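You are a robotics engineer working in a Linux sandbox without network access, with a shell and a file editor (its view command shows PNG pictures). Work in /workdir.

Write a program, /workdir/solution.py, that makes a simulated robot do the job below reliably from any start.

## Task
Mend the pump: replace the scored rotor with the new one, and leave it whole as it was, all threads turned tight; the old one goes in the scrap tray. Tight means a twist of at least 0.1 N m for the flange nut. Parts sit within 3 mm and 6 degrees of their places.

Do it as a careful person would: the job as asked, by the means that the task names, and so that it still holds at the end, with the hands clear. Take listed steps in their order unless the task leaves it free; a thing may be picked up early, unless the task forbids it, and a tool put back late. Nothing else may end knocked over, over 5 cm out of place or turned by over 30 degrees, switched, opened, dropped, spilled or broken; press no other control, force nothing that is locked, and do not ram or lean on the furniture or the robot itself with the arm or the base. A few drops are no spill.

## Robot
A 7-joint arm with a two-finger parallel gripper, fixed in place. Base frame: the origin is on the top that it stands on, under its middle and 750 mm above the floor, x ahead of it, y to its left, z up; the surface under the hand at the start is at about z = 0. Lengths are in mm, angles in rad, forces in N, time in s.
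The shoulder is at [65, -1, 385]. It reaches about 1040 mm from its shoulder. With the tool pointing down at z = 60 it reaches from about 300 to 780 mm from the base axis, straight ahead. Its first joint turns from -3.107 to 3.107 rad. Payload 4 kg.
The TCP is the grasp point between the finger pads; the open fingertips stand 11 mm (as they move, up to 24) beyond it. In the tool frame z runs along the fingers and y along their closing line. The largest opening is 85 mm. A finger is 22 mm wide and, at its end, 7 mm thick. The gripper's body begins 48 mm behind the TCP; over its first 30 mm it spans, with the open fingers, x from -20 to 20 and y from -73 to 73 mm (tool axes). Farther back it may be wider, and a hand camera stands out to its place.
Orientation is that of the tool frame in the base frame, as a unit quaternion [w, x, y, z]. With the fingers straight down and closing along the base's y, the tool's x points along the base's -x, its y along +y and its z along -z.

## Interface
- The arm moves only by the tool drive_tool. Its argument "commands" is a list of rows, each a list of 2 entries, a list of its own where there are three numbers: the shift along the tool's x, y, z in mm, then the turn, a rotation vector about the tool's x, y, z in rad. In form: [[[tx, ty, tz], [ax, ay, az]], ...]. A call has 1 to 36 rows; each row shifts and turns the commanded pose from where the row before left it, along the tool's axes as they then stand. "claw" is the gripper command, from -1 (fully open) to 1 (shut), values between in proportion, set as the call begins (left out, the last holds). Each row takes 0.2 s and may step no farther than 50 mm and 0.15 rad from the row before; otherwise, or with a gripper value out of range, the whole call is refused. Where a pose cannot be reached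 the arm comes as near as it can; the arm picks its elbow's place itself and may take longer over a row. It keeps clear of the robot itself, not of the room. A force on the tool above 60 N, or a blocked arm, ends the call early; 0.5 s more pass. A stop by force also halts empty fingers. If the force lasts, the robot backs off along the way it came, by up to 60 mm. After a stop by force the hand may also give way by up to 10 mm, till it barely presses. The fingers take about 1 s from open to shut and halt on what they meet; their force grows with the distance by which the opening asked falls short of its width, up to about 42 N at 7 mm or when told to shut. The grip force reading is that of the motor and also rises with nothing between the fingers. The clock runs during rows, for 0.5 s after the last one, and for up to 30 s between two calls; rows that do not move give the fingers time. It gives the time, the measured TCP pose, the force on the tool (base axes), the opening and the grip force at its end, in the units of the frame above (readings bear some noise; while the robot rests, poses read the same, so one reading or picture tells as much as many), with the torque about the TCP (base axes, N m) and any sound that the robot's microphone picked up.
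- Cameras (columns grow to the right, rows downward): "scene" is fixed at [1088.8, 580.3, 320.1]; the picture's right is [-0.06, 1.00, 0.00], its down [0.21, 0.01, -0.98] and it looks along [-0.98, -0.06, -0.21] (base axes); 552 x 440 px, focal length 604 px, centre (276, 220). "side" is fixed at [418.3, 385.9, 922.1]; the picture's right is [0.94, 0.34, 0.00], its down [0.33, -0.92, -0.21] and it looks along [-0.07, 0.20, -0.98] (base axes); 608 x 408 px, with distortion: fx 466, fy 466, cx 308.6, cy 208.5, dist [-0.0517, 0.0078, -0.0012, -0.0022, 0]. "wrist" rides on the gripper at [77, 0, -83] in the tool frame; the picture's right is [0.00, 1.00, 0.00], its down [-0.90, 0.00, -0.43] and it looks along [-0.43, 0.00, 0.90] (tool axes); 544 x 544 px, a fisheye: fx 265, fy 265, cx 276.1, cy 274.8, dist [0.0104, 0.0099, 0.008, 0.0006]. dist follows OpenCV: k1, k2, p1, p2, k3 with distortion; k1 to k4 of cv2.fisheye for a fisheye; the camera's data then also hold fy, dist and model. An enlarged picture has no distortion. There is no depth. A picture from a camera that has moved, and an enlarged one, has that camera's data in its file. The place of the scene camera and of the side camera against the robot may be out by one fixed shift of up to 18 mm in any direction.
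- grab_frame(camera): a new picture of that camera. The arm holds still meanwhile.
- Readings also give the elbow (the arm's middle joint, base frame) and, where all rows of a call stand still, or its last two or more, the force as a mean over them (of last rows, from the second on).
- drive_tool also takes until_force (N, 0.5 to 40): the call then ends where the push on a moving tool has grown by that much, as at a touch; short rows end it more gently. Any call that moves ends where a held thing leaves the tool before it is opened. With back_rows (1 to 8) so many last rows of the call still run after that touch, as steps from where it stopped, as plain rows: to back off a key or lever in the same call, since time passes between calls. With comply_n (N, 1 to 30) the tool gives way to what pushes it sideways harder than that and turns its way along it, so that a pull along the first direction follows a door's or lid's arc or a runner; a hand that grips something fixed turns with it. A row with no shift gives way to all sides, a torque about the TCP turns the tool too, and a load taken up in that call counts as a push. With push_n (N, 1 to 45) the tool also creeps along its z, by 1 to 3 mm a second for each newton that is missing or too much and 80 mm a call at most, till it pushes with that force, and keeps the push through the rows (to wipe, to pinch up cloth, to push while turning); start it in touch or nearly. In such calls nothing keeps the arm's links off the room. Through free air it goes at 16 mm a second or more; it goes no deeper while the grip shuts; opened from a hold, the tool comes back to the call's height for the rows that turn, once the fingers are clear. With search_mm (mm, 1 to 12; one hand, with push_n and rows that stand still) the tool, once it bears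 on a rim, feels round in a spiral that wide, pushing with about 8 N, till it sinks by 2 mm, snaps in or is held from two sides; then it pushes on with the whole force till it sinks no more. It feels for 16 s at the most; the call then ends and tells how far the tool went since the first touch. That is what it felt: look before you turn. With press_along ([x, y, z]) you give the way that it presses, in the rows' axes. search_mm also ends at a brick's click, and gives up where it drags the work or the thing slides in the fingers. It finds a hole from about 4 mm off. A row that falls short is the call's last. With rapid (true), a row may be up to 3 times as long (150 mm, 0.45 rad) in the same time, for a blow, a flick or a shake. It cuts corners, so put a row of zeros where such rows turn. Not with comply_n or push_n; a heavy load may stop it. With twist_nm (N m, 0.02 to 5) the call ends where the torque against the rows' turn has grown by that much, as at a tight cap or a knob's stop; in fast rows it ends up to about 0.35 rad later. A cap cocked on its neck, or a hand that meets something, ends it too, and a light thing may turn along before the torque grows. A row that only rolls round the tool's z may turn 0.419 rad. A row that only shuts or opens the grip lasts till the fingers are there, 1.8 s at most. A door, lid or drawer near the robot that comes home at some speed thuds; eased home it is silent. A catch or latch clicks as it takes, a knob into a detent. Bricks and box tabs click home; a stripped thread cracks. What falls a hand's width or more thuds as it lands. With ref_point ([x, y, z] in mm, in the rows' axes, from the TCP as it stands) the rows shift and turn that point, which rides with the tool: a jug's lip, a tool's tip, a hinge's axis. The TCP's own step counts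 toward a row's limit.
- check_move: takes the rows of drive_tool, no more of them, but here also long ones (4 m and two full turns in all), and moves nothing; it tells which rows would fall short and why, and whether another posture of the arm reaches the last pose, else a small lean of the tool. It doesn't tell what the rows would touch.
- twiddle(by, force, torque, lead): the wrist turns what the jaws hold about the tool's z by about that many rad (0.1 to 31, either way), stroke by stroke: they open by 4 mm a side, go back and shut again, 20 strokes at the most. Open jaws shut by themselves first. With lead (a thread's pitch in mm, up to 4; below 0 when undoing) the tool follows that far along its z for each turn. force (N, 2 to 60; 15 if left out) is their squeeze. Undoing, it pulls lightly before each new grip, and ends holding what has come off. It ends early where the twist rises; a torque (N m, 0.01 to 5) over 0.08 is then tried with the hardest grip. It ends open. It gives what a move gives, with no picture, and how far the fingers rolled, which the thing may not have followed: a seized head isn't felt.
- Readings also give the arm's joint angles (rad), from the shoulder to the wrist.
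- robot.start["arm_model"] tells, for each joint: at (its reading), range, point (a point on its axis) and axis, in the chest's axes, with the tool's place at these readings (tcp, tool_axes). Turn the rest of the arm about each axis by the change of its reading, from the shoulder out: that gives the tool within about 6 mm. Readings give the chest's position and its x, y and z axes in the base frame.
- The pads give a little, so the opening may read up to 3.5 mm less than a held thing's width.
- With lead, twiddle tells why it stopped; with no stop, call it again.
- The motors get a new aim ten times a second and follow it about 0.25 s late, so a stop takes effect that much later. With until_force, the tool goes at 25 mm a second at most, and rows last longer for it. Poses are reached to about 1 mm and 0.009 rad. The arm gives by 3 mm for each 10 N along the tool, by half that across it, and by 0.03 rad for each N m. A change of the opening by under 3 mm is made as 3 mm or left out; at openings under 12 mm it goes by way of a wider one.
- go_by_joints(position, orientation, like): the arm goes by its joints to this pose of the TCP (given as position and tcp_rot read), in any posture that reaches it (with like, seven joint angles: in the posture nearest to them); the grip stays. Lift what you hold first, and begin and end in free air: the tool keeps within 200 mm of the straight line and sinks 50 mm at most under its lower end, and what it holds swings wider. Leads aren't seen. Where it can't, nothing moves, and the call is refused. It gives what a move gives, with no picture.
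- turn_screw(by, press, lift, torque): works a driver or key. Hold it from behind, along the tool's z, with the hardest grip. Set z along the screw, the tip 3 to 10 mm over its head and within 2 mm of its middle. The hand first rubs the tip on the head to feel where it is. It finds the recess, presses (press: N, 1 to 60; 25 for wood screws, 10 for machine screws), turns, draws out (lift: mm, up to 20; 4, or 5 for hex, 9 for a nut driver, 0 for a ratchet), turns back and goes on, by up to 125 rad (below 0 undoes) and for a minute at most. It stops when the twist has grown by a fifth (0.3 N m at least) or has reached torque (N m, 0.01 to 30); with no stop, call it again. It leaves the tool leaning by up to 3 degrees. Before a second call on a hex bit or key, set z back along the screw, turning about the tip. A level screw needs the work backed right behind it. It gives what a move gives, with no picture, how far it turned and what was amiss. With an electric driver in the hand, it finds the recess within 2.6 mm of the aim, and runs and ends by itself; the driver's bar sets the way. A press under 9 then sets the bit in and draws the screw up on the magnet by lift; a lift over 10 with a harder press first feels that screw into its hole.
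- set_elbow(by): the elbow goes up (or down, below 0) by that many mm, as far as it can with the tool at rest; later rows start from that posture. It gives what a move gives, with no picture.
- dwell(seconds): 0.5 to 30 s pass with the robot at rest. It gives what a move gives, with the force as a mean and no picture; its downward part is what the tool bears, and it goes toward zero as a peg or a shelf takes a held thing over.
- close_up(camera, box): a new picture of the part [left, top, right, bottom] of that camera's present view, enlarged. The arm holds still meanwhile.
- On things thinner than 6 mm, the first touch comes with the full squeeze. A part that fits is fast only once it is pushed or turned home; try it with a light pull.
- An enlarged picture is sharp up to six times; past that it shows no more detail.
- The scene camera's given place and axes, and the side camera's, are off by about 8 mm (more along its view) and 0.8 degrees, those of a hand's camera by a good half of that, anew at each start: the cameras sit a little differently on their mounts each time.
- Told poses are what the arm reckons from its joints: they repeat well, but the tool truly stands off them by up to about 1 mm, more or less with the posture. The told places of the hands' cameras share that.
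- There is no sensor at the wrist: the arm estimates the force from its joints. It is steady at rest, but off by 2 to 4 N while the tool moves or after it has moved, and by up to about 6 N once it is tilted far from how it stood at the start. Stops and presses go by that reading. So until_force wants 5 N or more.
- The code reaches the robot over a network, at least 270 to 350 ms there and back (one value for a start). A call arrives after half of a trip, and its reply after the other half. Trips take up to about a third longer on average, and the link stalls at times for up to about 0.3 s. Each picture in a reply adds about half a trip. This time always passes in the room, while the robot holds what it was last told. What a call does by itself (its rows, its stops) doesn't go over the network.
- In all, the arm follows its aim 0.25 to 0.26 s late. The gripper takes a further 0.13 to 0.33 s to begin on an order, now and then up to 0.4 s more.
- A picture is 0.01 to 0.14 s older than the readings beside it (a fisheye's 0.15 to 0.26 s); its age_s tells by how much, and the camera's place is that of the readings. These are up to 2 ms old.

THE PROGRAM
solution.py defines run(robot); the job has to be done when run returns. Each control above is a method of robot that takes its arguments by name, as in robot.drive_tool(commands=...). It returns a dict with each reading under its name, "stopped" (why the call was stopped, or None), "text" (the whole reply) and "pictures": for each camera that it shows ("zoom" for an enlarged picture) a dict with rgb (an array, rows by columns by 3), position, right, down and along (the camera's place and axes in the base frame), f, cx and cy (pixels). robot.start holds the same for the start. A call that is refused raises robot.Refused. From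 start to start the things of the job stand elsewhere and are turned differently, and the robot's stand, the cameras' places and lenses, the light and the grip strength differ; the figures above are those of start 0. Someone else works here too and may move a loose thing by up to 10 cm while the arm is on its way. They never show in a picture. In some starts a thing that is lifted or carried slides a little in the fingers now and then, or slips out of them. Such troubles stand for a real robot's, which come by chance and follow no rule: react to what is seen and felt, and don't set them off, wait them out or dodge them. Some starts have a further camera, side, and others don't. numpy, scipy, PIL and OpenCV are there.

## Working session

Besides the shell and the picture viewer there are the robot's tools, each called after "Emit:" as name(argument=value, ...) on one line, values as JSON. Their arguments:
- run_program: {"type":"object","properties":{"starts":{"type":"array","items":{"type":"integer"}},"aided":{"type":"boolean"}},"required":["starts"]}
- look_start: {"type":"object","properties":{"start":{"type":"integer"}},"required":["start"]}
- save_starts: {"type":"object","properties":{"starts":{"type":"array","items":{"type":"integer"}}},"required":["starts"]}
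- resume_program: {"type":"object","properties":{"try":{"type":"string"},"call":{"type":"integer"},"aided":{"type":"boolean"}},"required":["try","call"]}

Start 0 reads:
clock: 0.0
position: [82.7, 452.8, 326.4]
tcp_rot: [0.0, 0.0, 1.0, 0.001]
force: [0.0, 0.0, 0.0]
moment: [0.0, 0.0, 0.0]
width: 85.2
grip_force: 0.0
joint angles: [1.447, 0.417, -0.101, 1.597, 0.045, 1.127, 1.581]
elbow: [86.0, 168.0, 769.9]
chest position: [-0.1, 0.0, 384.6]
chest axes: [[1.0, 0.0002, 0.0], [-0.0002, 1.0, 0.0], [0.0, 0.0, 1.0]]
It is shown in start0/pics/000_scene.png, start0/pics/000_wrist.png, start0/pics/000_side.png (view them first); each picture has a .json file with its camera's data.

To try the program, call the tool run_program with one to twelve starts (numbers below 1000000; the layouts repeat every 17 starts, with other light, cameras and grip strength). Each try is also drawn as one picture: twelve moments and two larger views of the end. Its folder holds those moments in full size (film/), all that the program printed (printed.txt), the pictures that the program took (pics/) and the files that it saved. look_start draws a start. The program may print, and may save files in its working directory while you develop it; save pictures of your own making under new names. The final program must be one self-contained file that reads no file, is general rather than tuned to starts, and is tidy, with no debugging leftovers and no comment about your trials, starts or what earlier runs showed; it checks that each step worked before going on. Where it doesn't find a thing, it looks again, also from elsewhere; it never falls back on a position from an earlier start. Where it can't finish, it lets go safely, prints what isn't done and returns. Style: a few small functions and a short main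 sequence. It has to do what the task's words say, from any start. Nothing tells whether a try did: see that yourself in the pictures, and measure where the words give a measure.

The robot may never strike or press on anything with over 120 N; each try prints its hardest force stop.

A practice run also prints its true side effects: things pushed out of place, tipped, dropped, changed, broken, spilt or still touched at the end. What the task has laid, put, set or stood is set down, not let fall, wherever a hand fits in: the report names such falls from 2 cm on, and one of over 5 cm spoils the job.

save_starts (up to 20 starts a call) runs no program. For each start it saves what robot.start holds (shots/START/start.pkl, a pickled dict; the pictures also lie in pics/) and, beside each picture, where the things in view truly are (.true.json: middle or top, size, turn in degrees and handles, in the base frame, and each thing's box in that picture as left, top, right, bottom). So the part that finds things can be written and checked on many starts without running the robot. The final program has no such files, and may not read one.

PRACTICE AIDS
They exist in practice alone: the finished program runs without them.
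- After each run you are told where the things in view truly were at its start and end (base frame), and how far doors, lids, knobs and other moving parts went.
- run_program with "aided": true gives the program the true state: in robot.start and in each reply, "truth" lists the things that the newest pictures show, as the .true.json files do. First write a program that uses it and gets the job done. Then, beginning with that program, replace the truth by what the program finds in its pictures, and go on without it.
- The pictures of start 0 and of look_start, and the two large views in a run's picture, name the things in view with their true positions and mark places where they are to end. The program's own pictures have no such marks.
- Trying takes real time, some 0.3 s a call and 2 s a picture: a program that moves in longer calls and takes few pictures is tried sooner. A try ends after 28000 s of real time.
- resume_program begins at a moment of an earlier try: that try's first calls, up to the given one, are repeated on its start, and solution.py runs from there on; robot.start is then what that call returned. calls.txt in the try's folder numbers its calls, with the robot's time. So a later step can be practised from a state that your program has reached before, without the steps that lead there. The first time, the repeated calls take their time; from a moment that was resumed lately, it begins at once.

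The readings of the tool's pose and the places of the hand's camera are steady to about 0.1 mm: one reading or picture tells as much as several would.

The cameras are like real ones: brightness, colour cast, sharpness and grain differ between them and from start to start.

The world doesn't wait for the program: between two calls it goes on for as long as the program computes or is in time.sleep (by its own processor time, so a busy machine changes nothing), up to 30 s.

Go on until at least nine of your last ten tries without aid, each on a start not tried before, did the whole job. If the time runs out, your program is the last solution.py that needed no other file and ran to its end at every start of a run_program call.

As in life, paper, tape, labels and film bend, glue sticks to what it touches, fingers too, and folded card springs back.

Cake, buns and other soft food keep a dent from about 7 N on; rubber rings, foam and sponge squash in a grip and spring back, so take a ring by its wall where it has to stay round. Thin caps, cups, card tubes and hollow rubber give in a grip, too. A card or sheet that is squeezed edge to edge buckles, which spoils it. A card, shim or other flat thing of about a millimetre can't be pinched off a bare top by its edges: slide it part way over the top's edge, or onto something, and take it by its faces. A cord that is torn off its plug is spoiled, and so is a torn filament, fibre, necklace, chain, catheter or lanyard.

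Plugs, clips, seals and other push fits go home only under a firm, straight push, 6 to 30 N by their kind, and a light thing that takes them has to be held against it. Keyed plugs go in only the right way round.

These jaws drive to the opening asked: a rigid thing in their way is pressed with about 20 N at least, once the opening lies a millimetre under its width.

```bash
cd /workdir; ls -laR . | head -60; cat start0/pics/*.json; nproc; python3 -c "import cv2, numpy, scipy; print(cv2.__version__, numpy.__version__, scipy.__version__)"
```

```text
.:
total 16
drwxr-xr-x  4 agent agent 4096 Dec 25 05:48 .
drwxr-xr-x 22 root  root  4096 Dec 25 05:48 ..
drwxr-xr-x  2 agent agent 4096 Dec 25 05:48 pics
drwxr-xr-x  3 agent agent 4096 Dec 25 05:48 start0

./pics:
total 8
drwxr-xr-x 2 agent agent 4096 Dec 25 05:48 .
drwxr-xr-x 4 agent agent 4096 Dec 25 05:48 ..

./start0:
total 12
drwxr-xr-x 3 agent agent 4096 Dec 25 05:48 .
drwxr-xr-x 4 agent agent 4096 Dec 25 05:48 ..
drwxr-xr-x 2 agent agent 4096 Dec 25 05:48 pics

./start0/pics:
total 1192
drwxr-xr-x 2 agent agent   4096 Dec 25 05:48 .
drwxr-xr-x 3 agent agent   4096 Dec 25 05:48 ..
-rw-r--r-- 1 agent agent    196 Jan  1  1970 000_scene.json
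-rw-r--r-- 1 agent agent 343137 Jan  1  1970 000_scene.png
-rw-r--r-- 1 agent agent    273 Jan  1  1970 000_side.json
-rw-r--r-- 1 agent agent 400138 Jan  1  1970 000_side.png
-rw-r--r-- 1 agent agent    265 Jan  1  1970 000_wrist.json
-rw-r--r-- 1 agent agent 451214 Jan  1  1970 000_wrist.png
{"position": [1088.8, 580.3, 320.1], "right": [-0.0609, 0.9981, 0.0], "down": [0.2085, 0.0127, -0.9779], "along": [-0.9761, -0.0595, -0.2089], "f": 604.4, "cx": 276.0, "cy": 220.0, "age_s": 0.031}{"position": [418.3, 385.9, 922.1], "right": [0.9408, 0.3389, 0.0], "down": [0.3312, -0.9195, -0.2115], "along": [-0.0717, 0.199, -0.9774], "f": 466.0, "cx": 308.6, "cy": 208.5, "fy": 466.0, "dist": [-0.0517, 0.0078, -0.0012, -0.0022, 0], "model": "radial", "age_s": 0.028}{"position": [6.1, 451.8, 408.6], "right": [-0.0002, 1.0, 0.0022], "down": [0.9026, -0.0008, 0.4304], "along": [0.4304, 0.0021, -0.9026], "f": 265.0, "cx": 276.1, "cy": 274.8, "fy": 265.0, "dist": [0.0104, 0.0099, 0.008, 0.0006], "model": "fisheye", "age_s": 0.211}2
4.12.0 2.3.5 1.16.1
```

View /workdir/start0/pics/000_scene.png

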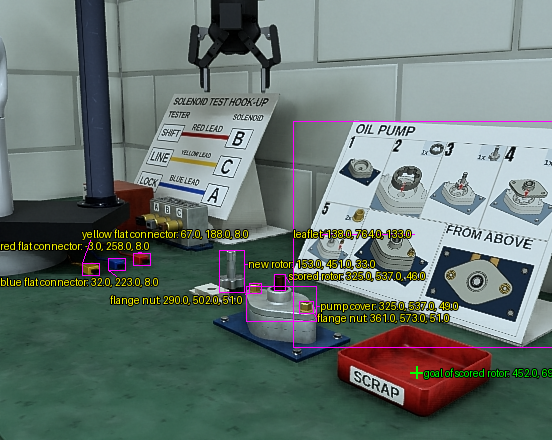

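View /workdir/start0/pics/000_wrist.png

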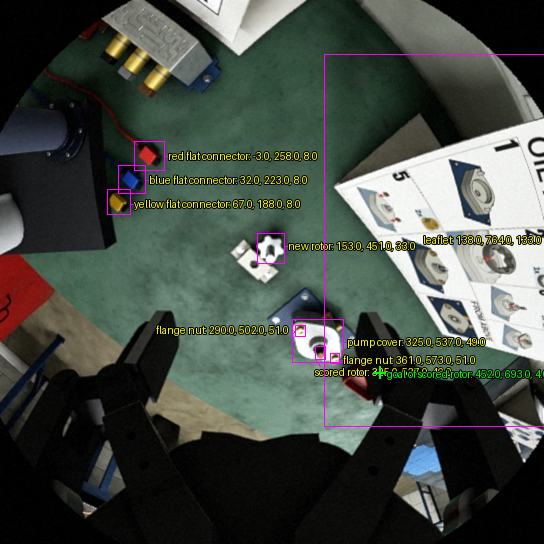

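View /workdir/start0/pics/000_side.png

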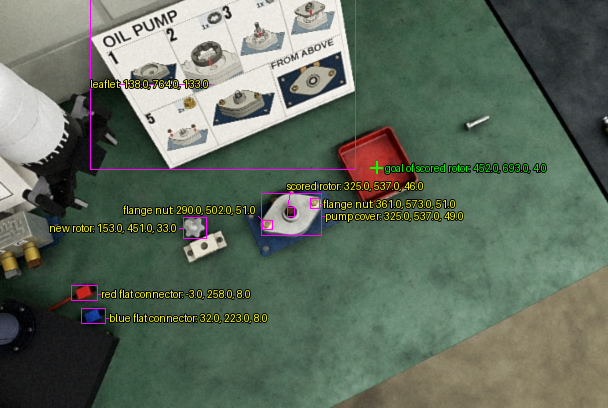

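Emit:
save_starts(starts=[0,1,2,3,4,5,6,7,8,9,10,11,12,13,14,15,16])

```text
shots/0: start.pkl, pics/000_scene.true.json, pics/000_wrist.true.json, pics/000_side.true.json
shots/1: start.pkl, pics/000_scene.true.json, pics/000_wrist.true.json, pics/000_side.true.json
shots/2: start.pkl, pics/000_scene.true.json, pics/000_wrist.true.json, pics/000_side.true.json
shots/3: start.pkl, pics/000_scene.true.json, pics/000_wrist.true.json, pics/000_side.true.json
shots/4: start.pkl, pics/000_scene.true.json, pics/000_wrist.true.json, pics/000_side.true.json
shots/5: start.pkl, pics/000_scene.true.json, pics/000_wrist.true.json, pics/000_side.true.json
shots/6: start.pkl, pics/000_scene.true.json, pics/000_wrist.true.json, pics/000_side.true.json
shots/7: start.pkl, pics/000_scene.true.json, pics/000_wrist.true.json, pics/000_side.true.json
shots/8: start.pkl, pics/000_scene.true.json, pics/000_wrist.true.json, pics/000_side.true.json
shots/9: start.pkl, pics/000_scene.true.json, pics/000_wrist.true.json, pics/000_side.true.json
shots/10: start.pkl, pics/000_scene.true.json, pics/000_wrist.true.json, pics/000_side.true.json
shots/11: start.pkl, pics/000_scene.true.json, pics/000_wrist.true.json, pics/000_side.true.json
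shots/12: start.pkl, pics/000_scene.true.json, pics/000_wrist.true.json, pics/000_side.true.json
shots/13: start.pkl, pics/000_scene.true.json, pics/000_wrist.true.json, pics/000_side.true.json
shots/14: start.pkl, pics/000_scene.true.json, pics/000_wrist.true.json, pics/000_side.true.json
shots/15: start.pkl, pics/000_scene.true.json, pics/000_wrist.true.json, pics/000_side.true.json
shots/16: start.pkl, pics/000_scene.true.json, pics/000_wrist.true.json, pics/000_side.true.json
```

```bash
cd /workdir; ls -R shots/0; cat shots/0/pics/000_side.true.json; echo; python3 -c "
import pickle
s=pickle.load(open('shots/0/start.pkl','rb'))
for k,v in s.items():
    if k=='pictures':
        for c,p in v.items(): print(c,{a:(b if a!='rgb' else b.shape) for a,b in p.items()})
    else: print(k,':',v)
"
```

```text
shots/0:
pics
start.pkl

shots/0/pics:
000_scene.json
000_scene.png
000_scene.true.json
000_side.json
000_side.png
000_side.true.json
000_wrist.json
000_wrist.png
000_wrist.true.json
{"time_s": 0.0, "things": [{"name": "new rotor", "centre": [153.0, 451.0, 33.0], "size": [39.0, 43.0, 66.0], "yaw": 165.0, "tilt": 0, "foot_top_z": [0.0, 66.0], "box": [183, 217, 206, 238]}, {"name": "pump cover", "centre": [325.0, 537.0, 49.0], "size": [126.0, 80.0, 25.0], "yaw": 45.0, "tilt": 0, "foot_top_z": [36.0, 61.0], "box": [261, 193, 321, 235]}, {"name": "flange nut", "centre": [290.0, 502.0, 51.0], "size": [17.0, 17.0, 11.0], "yaw": 45.0, "tilt": 0, "foot_top_z": [45.0, 56.0], "box": [262, 220, 272, 229]}, {"name": "flange nut", "centre": [361.0, 573.0, 51.0], "size": [17.0, 17.0, 11.0], "yaw": 45.0, "tilt": 0, "foot_top_z": [45.0, 56.0], "box": [310, 198, 319, 208]}, {"name": "scored rotor", "centre": [325.0, 537.0, 46.0], "size": [39.0, 43.0, 66.0], "yaw": 45.0, "tilt": 0, "foot_top_z":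 [13.0, 79.0], "box": [287, 207, 294, 216]}, {"name": "pump scrap", "top": [452.0, 693.0, 4.0], "size": [114.0, 124.0], "yaw": 45.0}, {"name": "red flat connector", "centre": [-3.0, 258.0, 8.0], "size": [20.0, 15.0, 47.0], "yaw": -45.0, "tilt": 90, "foot_top_z": [0.0, 15.0], "box": [71, 285, 97, 300]}, {"name": "blue flat connector", "centre": [32.0, 223.0, 8.0], "size": [20.0, 15.0, 47.0], "yaw": -45.0, "tilt": 90, "foot_top_z": [0.0, 15.0], "box": [81, 308, 105, 323]}, {"name": "leaflet", "centre": [138.0, 764.0, 133.0], "size": [420.0, 193.0, 265.0], "yaw": 44.0, "tilt": 0, "foot_top_z": [0.0, 265.0], "box": [90, -5, 355, 169]}, {"name": "yellow flat connector", "centre": [67.0, 188.0, 8.0], "size": [20.0, 15.0, 47.0], "yaw": -45.0, "tilt": 90, "foot_top_z": [0.0, 15.0]}]}
stopped : None
text : clock: 0.0
position: [82.7, 452.8, 326.4]
tcp_rot: [0.0, 0.0, 1.0, 0.001]
force: [0.0, 0.0, 0.0]
moment: [0.0, 0.0, 0.0]
width: 85.2
grip_force: 0.0
joint angles: [1.447, 0.417, -0.101, 1.597, 0.045, 1.127, 1.581]
elbow: [86.0, 168.0, 769.9]
chest position: [-0.1, 0.0, 384.6]
chest axes: [[1.0, 0.0002, 0.0], [-0.0002, 1.0, 0.0], [0.0, 0.0, 1.0]]
clock : 0.0
position : [82.7, 452.8, 326.4]
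tcp_rot : [0.0, 0.0, 1.0, 0.001]
force : [0.0, 0.0, 0.0]
moment : [0.0, 0.0, 0.0]
width : 85.2
grip_force : 0.0
joint angles : [1.447, 0.417, -0.101, 1.597, 0.045, 1.127, 1.581]
elbow : [86.0, 168.0, 769.9]
chest position : [-0.1, 0.0, 384.6]
chest axes : [[1.0, 0.0002, 0.0], [-0.0002, 1.0, 0.0], [0.0, 0.0, 1.0]]
scene {'position': array([1088.8,  580.3,  320.1]), 'right': array([-0.0609,  0.9981,  0.    ]), 'down': array([ 0.2085,  0.0127, -0.9779]), 'along': array([-0.9761, -0.0595, -0.2089]), 'f': 604.4, 'cx': 276.0, 'cy': 220.0, 'age_s': 0.031, 'rgb': (440, 552, 3)}
wrist {'position': array([  6.1, 451.8, 408.6]), 'right': array([-2.0e-04,  1.0e+00,  2.2e-03]), 'down': array([ 9.026e-01, -8.000e-04,  4.304e-01]), 'along': array([ 0.4304,  0.0021, -0.9026]), 'f': 265.0, 'cx': 276.1, 'cy': 274.8, 'fy': 265.0, 'dist': array([0.0104, 0.0099, 0.008 , 0.0006]), 'model': 'fisheye', 'age_s': 0.211, 'rgb': (544, 544, 3)}
side {'position': array([418.3, 385.9, 922.1]), 'right': array([0.9408, 0.3389, 0.    ]), 'down': array([ 0.3312, -0.9195, -0.2115]), 'along': array([-0.0717,  0.199 , -0.9774]), 'f': 466.0, 'cx': 308.6, 'cy': 208.5, 'fy': 466.0, 'dist': array([-0.0517,  0.0078, -0.0012, -0.0022,  0.    ]), 'model': 'radial', 'age_s': 0.028, 'rgb': (408, 608, 3)}
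arm_model : {'at': [1.44653, 0.41661, -0.1021, 1.59715, 0.0452, 1.12818, 1.58179], 'range': [[-3.05433, 3.05433], [-2.19911, 2.19911], [-3.05433, 3.05433], [0.03491, 2.53073], [-3.05433, 3.05433], [-2.04204, 2.04204], [-3.05433, 3.05433]], 'point': [[60.0, 0.0, -128.3], [65.3, -0.7, 0.0], [82.2, 83.0, 192.4], [86.4, 167.7, 385.1], [82.2, 356.4, 296.4], [83.1, 452.2, 251.3], [82.8, 452.5, 83.8]], 'axis': [[0.0, 0.0, 1.0], [-0.9923, 0.1239, 0.0], [-0.0501, -0.4015, -0.9145], [-0.9987, 0.0308, 0.0412], [-0.0103, -0.9044, 0.4265], [-0.9999, 0.0115, 0.0003], [0.0003, -0.002, 1.0]], 'slides': [False, False, False, False, False, False, False], 'tcp': [82.8, 452.8, -58.2], 'tool_axes': [[-1.0, 0.0005, 0.0003], [0.0005, 1.0, 0.002], [-0.0003, 0.002, -1.0]]}
```

```bash
cd /workdir; mkdir -p dev; python3 -c "
import pickle, numpy as np, cv2, json
for cam in ['scene','wrist','side']:
    ims=[]
    for i in range(17):
        s=pickle.load(open(f'shots/{i}/start.pkl','rb'))
        if cam in s['pictures']:
            im=s['pictures'][cam]['rgb'][:,:,::-1].copy()
        else: im=np.zeros((408,608,3),np.uint8)
        im=cv2.resize(im,(544,544 if cam=='wrist' else 420))
        cv2.putText(im,str(i),(5,25),0,1,(0,255,255),2)
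        ims.append(im)
    ims.append(ims[0]*0)
    for j in range(2):
        rows=[np.hstack(ims[j*9+k*3:j*9+k*3+3]) for k in range(3)]
        cv2.imwrite(f'dev/m_{cam}{j}.png',np.vstack(rows))
for i in range(17):
    s=pickle.load(open(f'shots/{i}/start.pkl','rb'))
    print(i,s['position'],s['tcp_rot'],list(s['pictures']), s['pictures']['scene']['position'])
"
```

```text
0 [82.7, 452.8, 326.4] [0.0, 0.0, 1.0, 0.001] ['scene', 'wrist', 'side'] [1088.8  580.3  320.1]
1 [369.4, 268.9, 335.1] [0.0, 0.0, 1.0, 0.0] ['scene', 'wrist', 'side'] [ 188.8 -358.1  328. ]
2 [310.1, 368.8, 353.0] [0.0, 0.001, 1.0, 0.0] ['scene', 'wrist', 'side'] [ 356.7 -198.8  308.2]
3 [17.0, 444.4, 365.1] [0.0, 0.0, 1.0, 0.0] ['scene', 'wrist', 'side'] [1087.4  637.4  312.2]
4 [374.4, 394.0, 288.3] [0.0, 0.0, 1.0, 0.0] ['scene', 'wrist', 'side'] [ 189.3 -189.8  442.3]
5 [44.6, 458.2, 258.3] [0.0, -0.001, 1.0, 0.001] ['scene', 'wrist', 'side'] [1092.2  610.8  344.5]
6 [53.3, 535.3, 265.8] [0.0, 0.0, 1.0, 0.001] ['scene', 'wrist', 'side'] [1053.2  388.5  492.9]
7 [439.2, 186.4, 304.3] [0.0, -0.001, 1.0, 0.0] ['scene', 'wrist', 'side'] [989.5 933.1 310.3]
8 [410.9, 188.0, 318.4] [0.0, 0.0, 1.0, 0.001] ['scene', 'wrist', 'side'] [1006.8  837.8  386. ]
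9 [-60.9, 455.6, 324.7] [0.0, -0.001, 1.0, 0.0] ['scene', 'wrist', 'side'] [1044.9  592.6  474.1]
10 [84.5, 448.6, 296.9] [0.0, 0.0, 1.0, 0.0] ['scene', 'wrist', 'side'] [ 276.5 -251.4  319.3]
11 [210.5, 485.4, 292.8] [0.0, 0.0, 1.0, 0.001] ['scene', 'wrist', 'side'] [1154.6  -78.7  508.6]
12 [151.0, 434.3, 298.5] [0.0, 0.0, 1.0, 0.0] ['scene', 'wrist', 'side'] [1101.9  674.1  439. ]
13 [276.4, 467.9, 269.0] [0.0, 0.0, 1.0, 0.0] ['scene', 'wrist', 'side'] [1131.2  573.5  424.4]
14 [533.5, 200.0, 305.5] [0.0, 0.001, 1.0, 0.0] ['scene', 'wrist', 'side'] [1162.  -137.1  443.5]
15 [253.1, 335.4, 270.6] [0.001, 0.001, 1.0, 0.0] ['scene', 'wrist', 'side'] [1297.2 -254.6  496.5]
16 [135.6, 439.2, 317.9] [0.0, 0.001, 1.0, -0.001] ['scene', 'wrist', 'side'] [961.8 890.3 483.2]
```

View /workdir/dev/m_scene0.png

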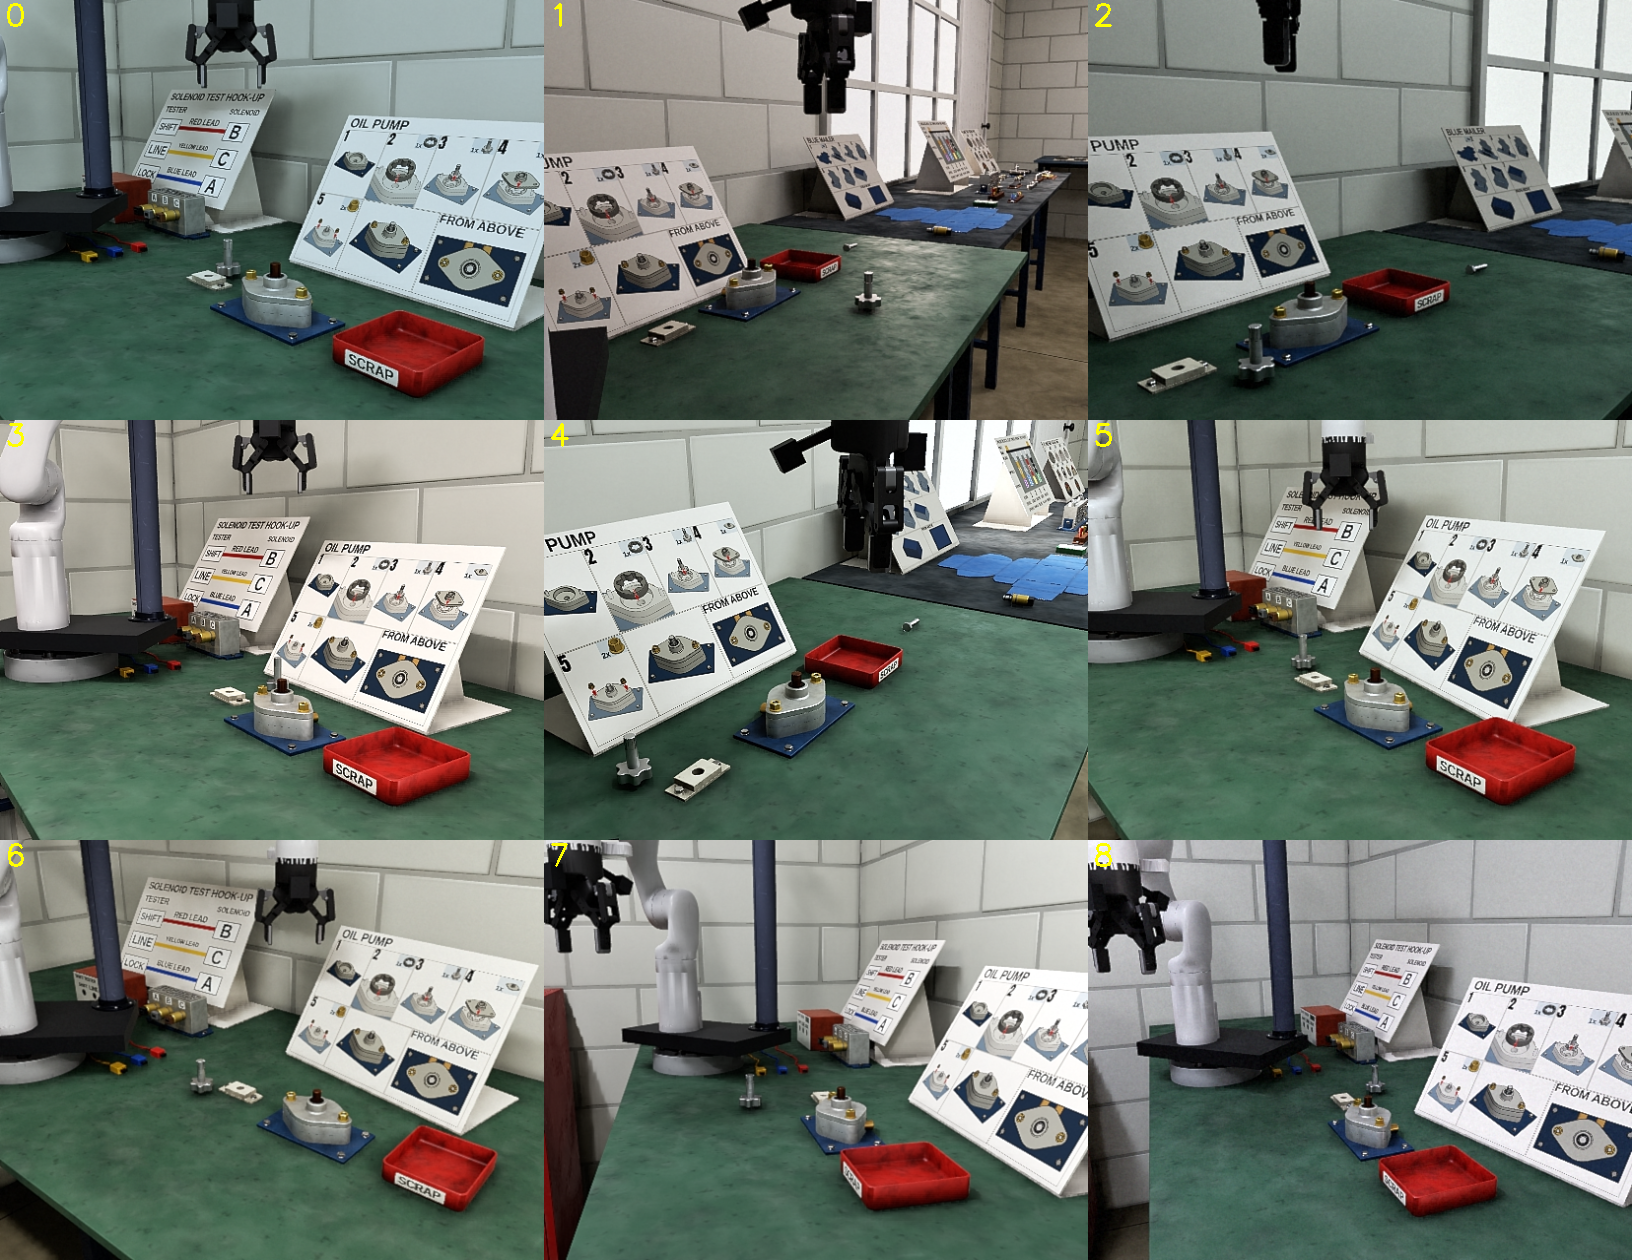

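View /workdir/dev/m_wrist0.png

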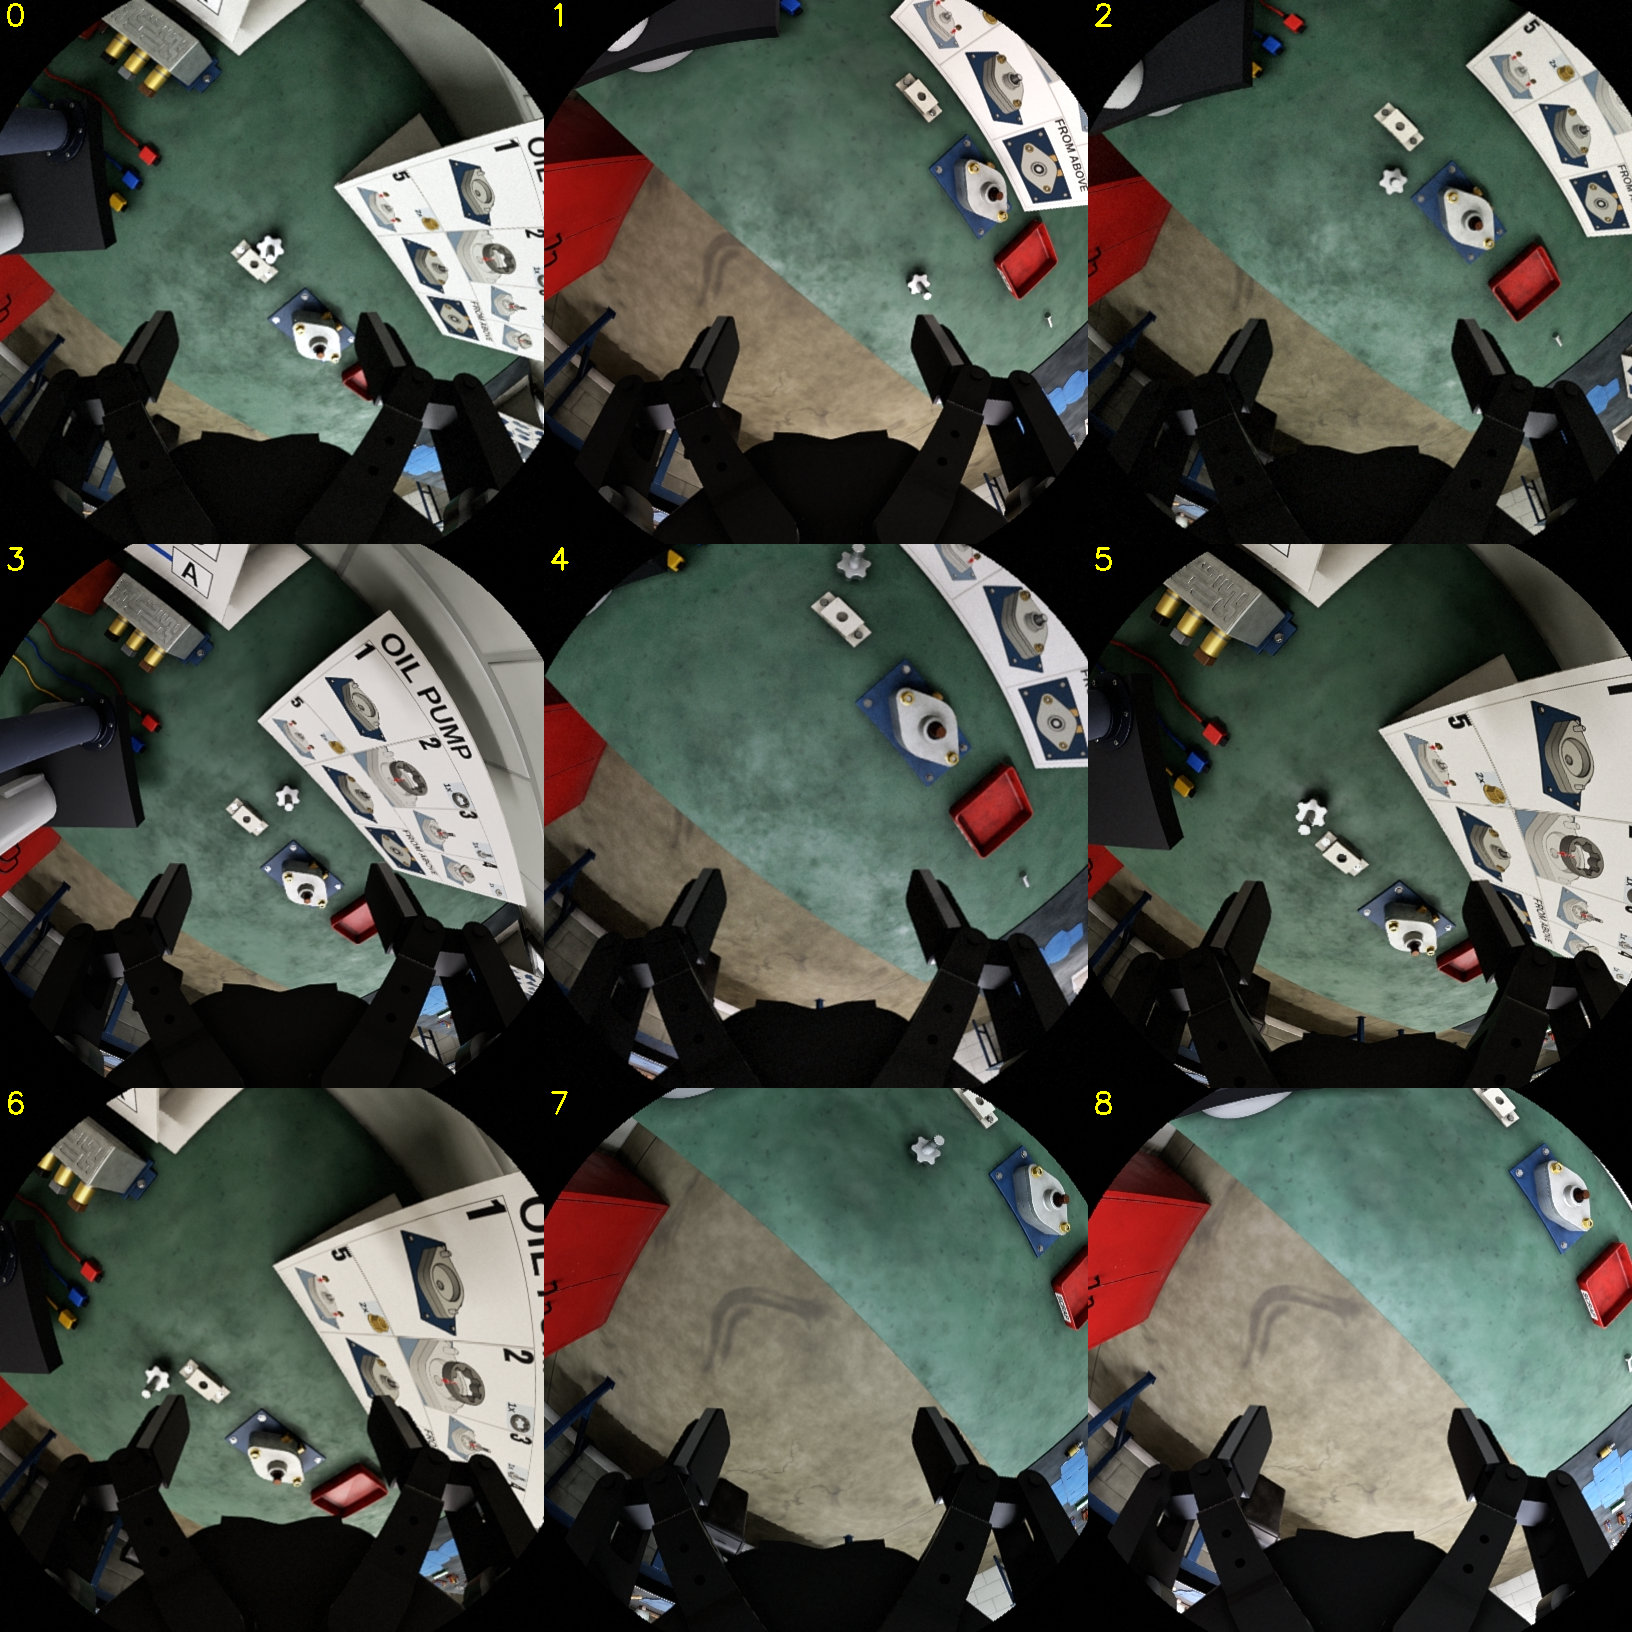

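```bash
cd /workdir; python3 -c "
import json,glob,numpy as np
for i in range(17):
    T={}
    for c in ['side','wrist','scene']:
        for t in json.load(open(f'shots/{i}/pics/000_{c}.true.json'))['things']:
            T[(t['name'],tuple(t.get('centre',t.get('top'))))]=t
    print(i)
    for k,t in sorted(T.items()):
        if 'connector' in k[0]: continue
        print('   ',k[0],k[1],t['size'],t['yaw'],t.get('foot_top_z'))
"
```

```text
0
    flange nut (290.0, 502.0, 51.0) [17.0, 17.0, 11.0] 45.0 [45.0, 56.0]
    flange nut (361.0, 573.0, 51.0) [17.0, 17.0, 11.0] 45.0 [45.0, 56.0]
    leaflet (138.0, 764.0, 133.0) [420.0, 193.0, 265.0] 44.0 [0.0, 265.0]
    new rotor (153.0, 451.0, 33.0) [39.0, 43.0, 66.0] 165.0 [0.0, 66.0]
    pump cover (325.0, 537.0, 49.0) [126.0, 80.0, 25.0] 45.0 [36.0, 61.0]
    pump scrap (452.0, 693.0, 4.0) [114.0, 124.0] 45.0 None
    scored rotor (325.0, 537.0, 46.0) [39.0, 43.0, 66.0] 45.0 [13.0, 79.0]
1
    flange nut (290.0, 502.0, 51.0) [17.0, 17.0, 11.0] 45.0 [45.0, 56.0]
    flange nut (361.0, 573.0, 51.0) [17.0, 17.0, 11.0] 45.0 [45.0, 56.0]
    new rotor (500.0, 443.0, 33.0) [39.0, 43.0, 66.0] 1.0 [0.0, 66.0]
    pump cover (325.0, 537.0, 49.0) [126.0, 80.0, 25.0] 45.0 [36.0, 61.0]
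    pump scrap (452.0, 693.0, 4.0) [114.0, 124.0] 45.0 None
    scored rotor (325.0, 537.0, 46.0) [39.0, 43.0, 66.0] 45.0 [13.0, 79.0]
2
    flange nut (290.0, 502.0, 51.0) [17.0, 17.0, 11.0] 45.0 [45.0, 56.0]
    flange nut (361.0, 573.0, 51.0) [17.0, 17.0, 11.0] 45.0 [45.0, 56.0]
    new rotor (272.0, 414.0, 33.0) [39.0, 43.0, 66.0] -110.0 [0.0, 66.0]
    pump cover (325.0, 537.0, 49.0) [126.0, 80.0, 25.0] 45.0 [36.0, 61.0]
    pump scrap (453.0, 693.0, 4.0) [114.0, 124.0] 45.0 None
    scored rotor (325.0, 537.0, 46.0) [39.0, 43.0, 66.0] 45.0 [13.0, 79.0]
3
    flange nut (254.0, 467.0, 51.0) [17.0, 17.0, 11.0] 45.0 [45.0, 56.0]
    flange nut (325.0, 537.0, 51.0) [17.0, 17.0, 11.0] 45.0 [45.0, 56.0]
    leaflet (57.0, 627.0, 133.0) [420.0, 193.0, 265.0] 44.0 [0.0, 265.0]
    new rotor (102.0, 463.0, 33.0) [39.0, 43.0, 66.0] -82.0 [0.0, 66.0]
    pump cover (290.0, 502.0, 49.0) [126.0, 80.0, 25.0] 45.0 [36.0, 61.0]
    pump scrap (417.0, 658.0, 4.0) [114.0, 124.0] 45.0 None
    scored rotor (290.0, 502.0, 46.0) [39.0, 43.0, 66.0] 45.0 [13.0, 79.0]
4
    flange nut (290.0, 502.0, 51.0) [17.0, 17.0, 11.0] 45.0 [45.0, 56.0]
    flange nut (361.0, 573.0, 51.0) [17.0, 17.0, 11.0] 45.0 [45.0, 56.0]
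    leaflet (149.0, 712.0, 133.0) [420.0, 193.0, 265.0] 42.0 [0.0, 265.0]
    new rotor (110.0, 438.0, 33.0) [39.0, 43.0, 66.0] 69.0 [0.0, 66.0]
    pump cover (325.0, 537.0, 49.0) [126.0, 80.0, 25.0] 45.0 [36.0, 61.0]
    pump scrap (452.0, 693.0, 4.0) [114.0, 124.0] 45.0 None
    scored rotor (325.0, 537.0, 46.0) [39.0, 43.0, 66.0] 45.0 [13.0, 79.0]
    scrap tray (452.0, 693.0, 16.0) [120.0, 130.0, 32.0] 45.0 [0.0, 32.0]
5
    flange nut (290.0, 502.0, 51.0) [17.0, 17.0, 11.0] 45.0 [45.0, 56.0]
    flange nut (361.0, 573.0, 51.0) [17.0, 17.0, 11.0] 45.0 [45.0, 56.0]
    leaflet (123.0, 673.0, 133.0) [420.0, 193.0, 265.0] 35.0 [0.0, 265.0]
    new rotor (110.0, 388.0, 33.0) [39.0, 43.0, 66.0] -45.0 [0.0, 66.0]
    pump cover (325.0, 537.0, 49.0) [126.0, 80.0, 25.0] 45.0 [36.0, 61.0]
    pump scrap (452.0, 693.0, 4.0) [114.0, 124.0] 45.0 None
    scored rotor (325.0, 537.0, 46.0) [39.0, 43.0, 66.0] 45.0 [13.0, 79.0]
6
    flange nut (290.0, 502.0, 51.0) [17.0, 17.0, 11.0] 45.0 [45.0, 56.0]
    flange nut (361.0, 573.0, 51.0) [17.0, 17.0, 11.0] 45.0 [45.0, 56.0]
    leaflet (130.0, 729.0, 133.0) [420.0, 193.0, 265.0] 34.0 [0.0, 265.0]
    new rotor (169.0, 354.0, 33.0) [39.0, 43.0, 66.0] -97.0 [0.0, 66.0]
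    pump cover (325.0, 537.0, 49.0) [126.0, 80.0, 25.0] 45.0 [36.0, 61.0]
    pump scrap (452.0, 693.0, 4.0) [114.0, 124.0] 45.0 None
    scored rotor (325.0, 537.0, 46.0) [39.0, 43.0, 66.0] 45.0 [13.0, 79.0]
7
    flange nut (219.0, 502.0, 51.0) [17.0, 17.0, 11.0] 45.0 [45.0, 56.0]
    flange nut (290.0, 573.0, 51.0) [17.0, 17.0, 11.0] 45.0 [45.0, 56.0]
    new rotor (221.0, 330.0, 33.0) [39.0, 43.0, 66.0] 117.0 [0.0, 66.0]
    pump cover (255.0, 537.0, 49.0) [126.0, 80.0, 25.0] 45.0 [36.0, 61.0]
    pump scrap (382.0, 693.0, 4.0) [114.0, 124.0] 45.0 None
    scored rotor (255.0, 537.0, 46.0) [39.0, 43.0, 66.0] 45.0 [13.0, 79.0]
8
    flange nut (184.0, 467.0, 51.0) [17.0, 17.0, 11.0] 45.0 [45.0, 56.0]
    flange nut (255.0, 537.0, 51.0) [17.0, 17.0, 11.0] 45.0 [45.0, 56.0]
    new rotor (-4.0, 427.0, 33.0) [39.0, 43.0, 66.0] -153.0 [0.0, 66.0]
    pump cover (219.0, 502.0, 49.0) [126.0, 80.0, 25.0] 45.0 [36.0, 61.0]
    pump scrap (346.0, 658.0, 4.0) [114.0, 124.0] 45.0 None
    scored rotor (219.0, 502.0, 46.0) [39.0, 43.0, 66.0] 45.0 [13.0, 79.0]
9
    flange nut (219.0, 502.0, 51.0) [17.0, 17.0, 11.0] 45.0 [45.0, 56.0]
    flange nut (290.0, 573.0, 51.0) [17.0, 17.0, 11.0] 45.0 [45.0, 56.0]
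    hook-up chart (-434.0, 321.0, 158.0) [420.0, 193.0, 315.0] 45.0 [0.0, 315.0]
    leaflet (88.0, 716.0, 133.0) [420.0, 193.0, 265.0] 35.0 [0.0, 265.0]
    new rotor (189.0, 367.0, 33.0) [39.0, 43.0, 66.0] 4.0 [0.0, 66.0]
    pump cover (255.0, 537.0, 49.0) [126.0, 80.0, 25.0] 45.0 [36.0, 61.0]
    pump scrap (382.0, 693.0, 4.0) [114.0, 124.0] 45.0 None
    scored rotor (255.0, 537.0, 46.0) [39.0, 43.0, 66.0] 45.0 [13.0, 79.0]
10
    flange nut (325.0, 467.0, 51.0) [17.0, 17.0, 11.0] 45.0 [45.0, 56.0]
    flange nut (396.0, 537.0, 51.0) [17.0, 17.0, 11.0] 45.0 [45.0, 56.0]
    leaflet (209.0, 725.0, 133.0) [420.0, 193.0, 265.0] 43.0 [0.0, 265.0]
    new rotor (304.0, 598.0, 33.0) [39.0, 43.0, 66.0] -160.0 [0.0, 66.0]
    pump cover (361.0, 502.0, 49.0) [126.0, 80.0, 25.0] 45.0 [36.0, 61.0]
    pump scrap (488.0, 658.0, 4.0) [114.0, 124.0] 45.0 None
    scored rotor (361.0, 502.0, 46.0) [39.0, 43.0, 66.0] 45.0 [13.0, 79.0]
11
    flange nut (460.0, 250.0, 51.0) [17.0, 17.0, 11.0] 0.0 [45.0, 56.0]
    flange nut (560.0, 250.0, 51.0) [17.0, 17.0, 11.0] 0.0 [45.0, 56.0]
    hook-up chart (-130.0, 584.0, 158.0) [420.0, 193.0, 315.0] 0.0 [0.0, 315.0]
    leaflet (600.0, 467.0, 133.0) [420.0, 193.0, 265.0] -2.0 [0.0, 265.0]
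    new rotor (297.0, 353.0, 33.0) [39.0, 43.0, 66.0] -99.0 [0.0, 66.0]
    pump cover (510.0, 250.0, 49.0) [126.0, 80.0, 25.0] 0.0 [36.0, 61.0]
    pump scrap (710.0, 270.0, 4.0) [114.0, 124.0] 0.0 None
    scored rotor (510.0, 250.0, 46.0) [39.0, 43.0, 66.0] 0.0 [13.0, 79.0]
12
    flange nut (325.0, 537.0, 51.0) [17.0, 17.0, 11.0] 45.0 [45.0, 56.0]
    flange nut (396.0, 608.0, 51.0) [17.0, 17.0, 11.0] 45.0 [45.0, 56.0]
    leaflet (130.0, 724.0, 133.0) [420.0, 193.0, 265.0] 35.0 [0.0, 265.0]
    new rotor (240.0, 575.0, 33.0) [39.0, 43.0, 66.0] 82.0 [0.0, 66.0]
    pump cover (361.0, 573.0, 49.0) [126.0, 80.0, 25.0] 45.0 [36.0, 61.0]
    pump scrap (488.0, 728.0, 4.0) [114.0, 124.0] 45.0 None
    scored rotor (361.0, 573.0, 46.0) [39.0, 43.0, 66.0] 45.0 [13.0, 79.0]
13
    flange nut (325.0, 537.0, 51.0) [17.0, 17.0, 11.0] 45.0 [45.0, 56.0]
    flange nut (396.0, 608.0, 51.0) [17.0, 17.0, 11.0] 45.0 [45.0, 56.0]
    leaflet (254.0, 813.0, 133.0) [420.0, 193.0, 265.0] 46.0 [0.0, 265.0]
    new rotor (246.0, 479.0, 37.0) [39.0, 43.0, 66.0] 149.0 [4.0, 71.0]
    pump cover (361.0, 573.0, 49.0) [126.0, 80.0, 25.0] 45.0 [36.0, 61.0]
    pump scrap (488.0, 728.0, 4.0) [114.0, 124.0] 45.0 None
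    scored rotor (361.0, 573.0, 46.0) [39.0, 43.0, 66.0] 45.0 [13.0, 79.0]
    scrap tray (488.0, 728.0, 16.0) [120.0, 130.0, 32.0] 45.0 [0.0, 32.0]
14
    flange nut (460.0, 200.0, 51.0) [17.0, 17.0, 11.0] 0.0 [45.0, 56.0]
    flange nut (560.0, 200.0, 51.0) [17.0, 17.0, 11.0] 0.0 [45.0, 56.0]
    leaflet (587.0, 460.0, 133.0) [420.0, 193.0, 265.0] 13.0 [0.0, 265.0]
    new rotor (292.0, 399.0, 33.0) [39.0, 43.0, 66.0] -47.0 [0.0, 66.0]
    pump cover (510.0, 200.0, 49.0) [126.0, 80.0, 25.0] 0.0 [36.0, 61.0]
    pump scrap (710.0, 220.0, 4.0) [114.0, 124.0] 0.0 None
    scored rotor (510.0, 200.0, 46.0) [39.0, 43.0, 66.0] 0.0 [13.0, 79.0]
    scrap tray (710.0, 220.0, 16.0) [120.0, 130.0, 32.0] 0.0 [0.0, 32.0]
15
    flange nut (660.0, 150.0, 51.0) [17.0, 17.0, 11.0] 0.0 [45.0, 56.0]
    flange nut (760.0, 150.0, 51.0) [17.0, 17.0, 11.0] 0.0 [45.0, 56.0]
    hook-up chart (70.0, 484.0, 158.0) [420.0, 193.0, 315.0] 0.0 [0.0, 315.0]
    new rotor (462.0, 329.0, 33.0) [39.0, 43.0, 66.0] -6.0 [0.0, 66.0]
    pump cover (710.0, 150.0, 49.0) [126.0, 80.0, 25.0] 0.0 [36.0, 61.0]
    pump scrap (910.0, 170.0, 4.0) [114.0, 124.0] 0.0 None
    scored rotor (710.0, 150.0, 46.0) [39.0, 43.0, 66.0] 0.0 [13.0, 79.0]
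16
    flange nut (219.0, 573.0, 51.0) [17.0, 17.0, 11.0] 45.0 [45.0, 56.0]
    flange nut (290.0, 644.0, 51.0) [17.0, 17.0, 11.0] 45.0 [45.0, 56.0]
    new rotor (390.0, 610.0, 33.0) [39.0, 43.0, 66.0] 31.0 [0.0, 66.0]
    pump cover (254.0, 608.0, 49.0) [126.0, 80.0, 25.0] 45.0 [36.0, 61.0]
    pump scrap (382.0, 764.0, 4.0) [114.0, 124.0] 45.0 None
    scored rotor (254.0, 608.0, 46.0) [39.0, 43.0, 66.0] 45.0 [13.0, 79.0]
```

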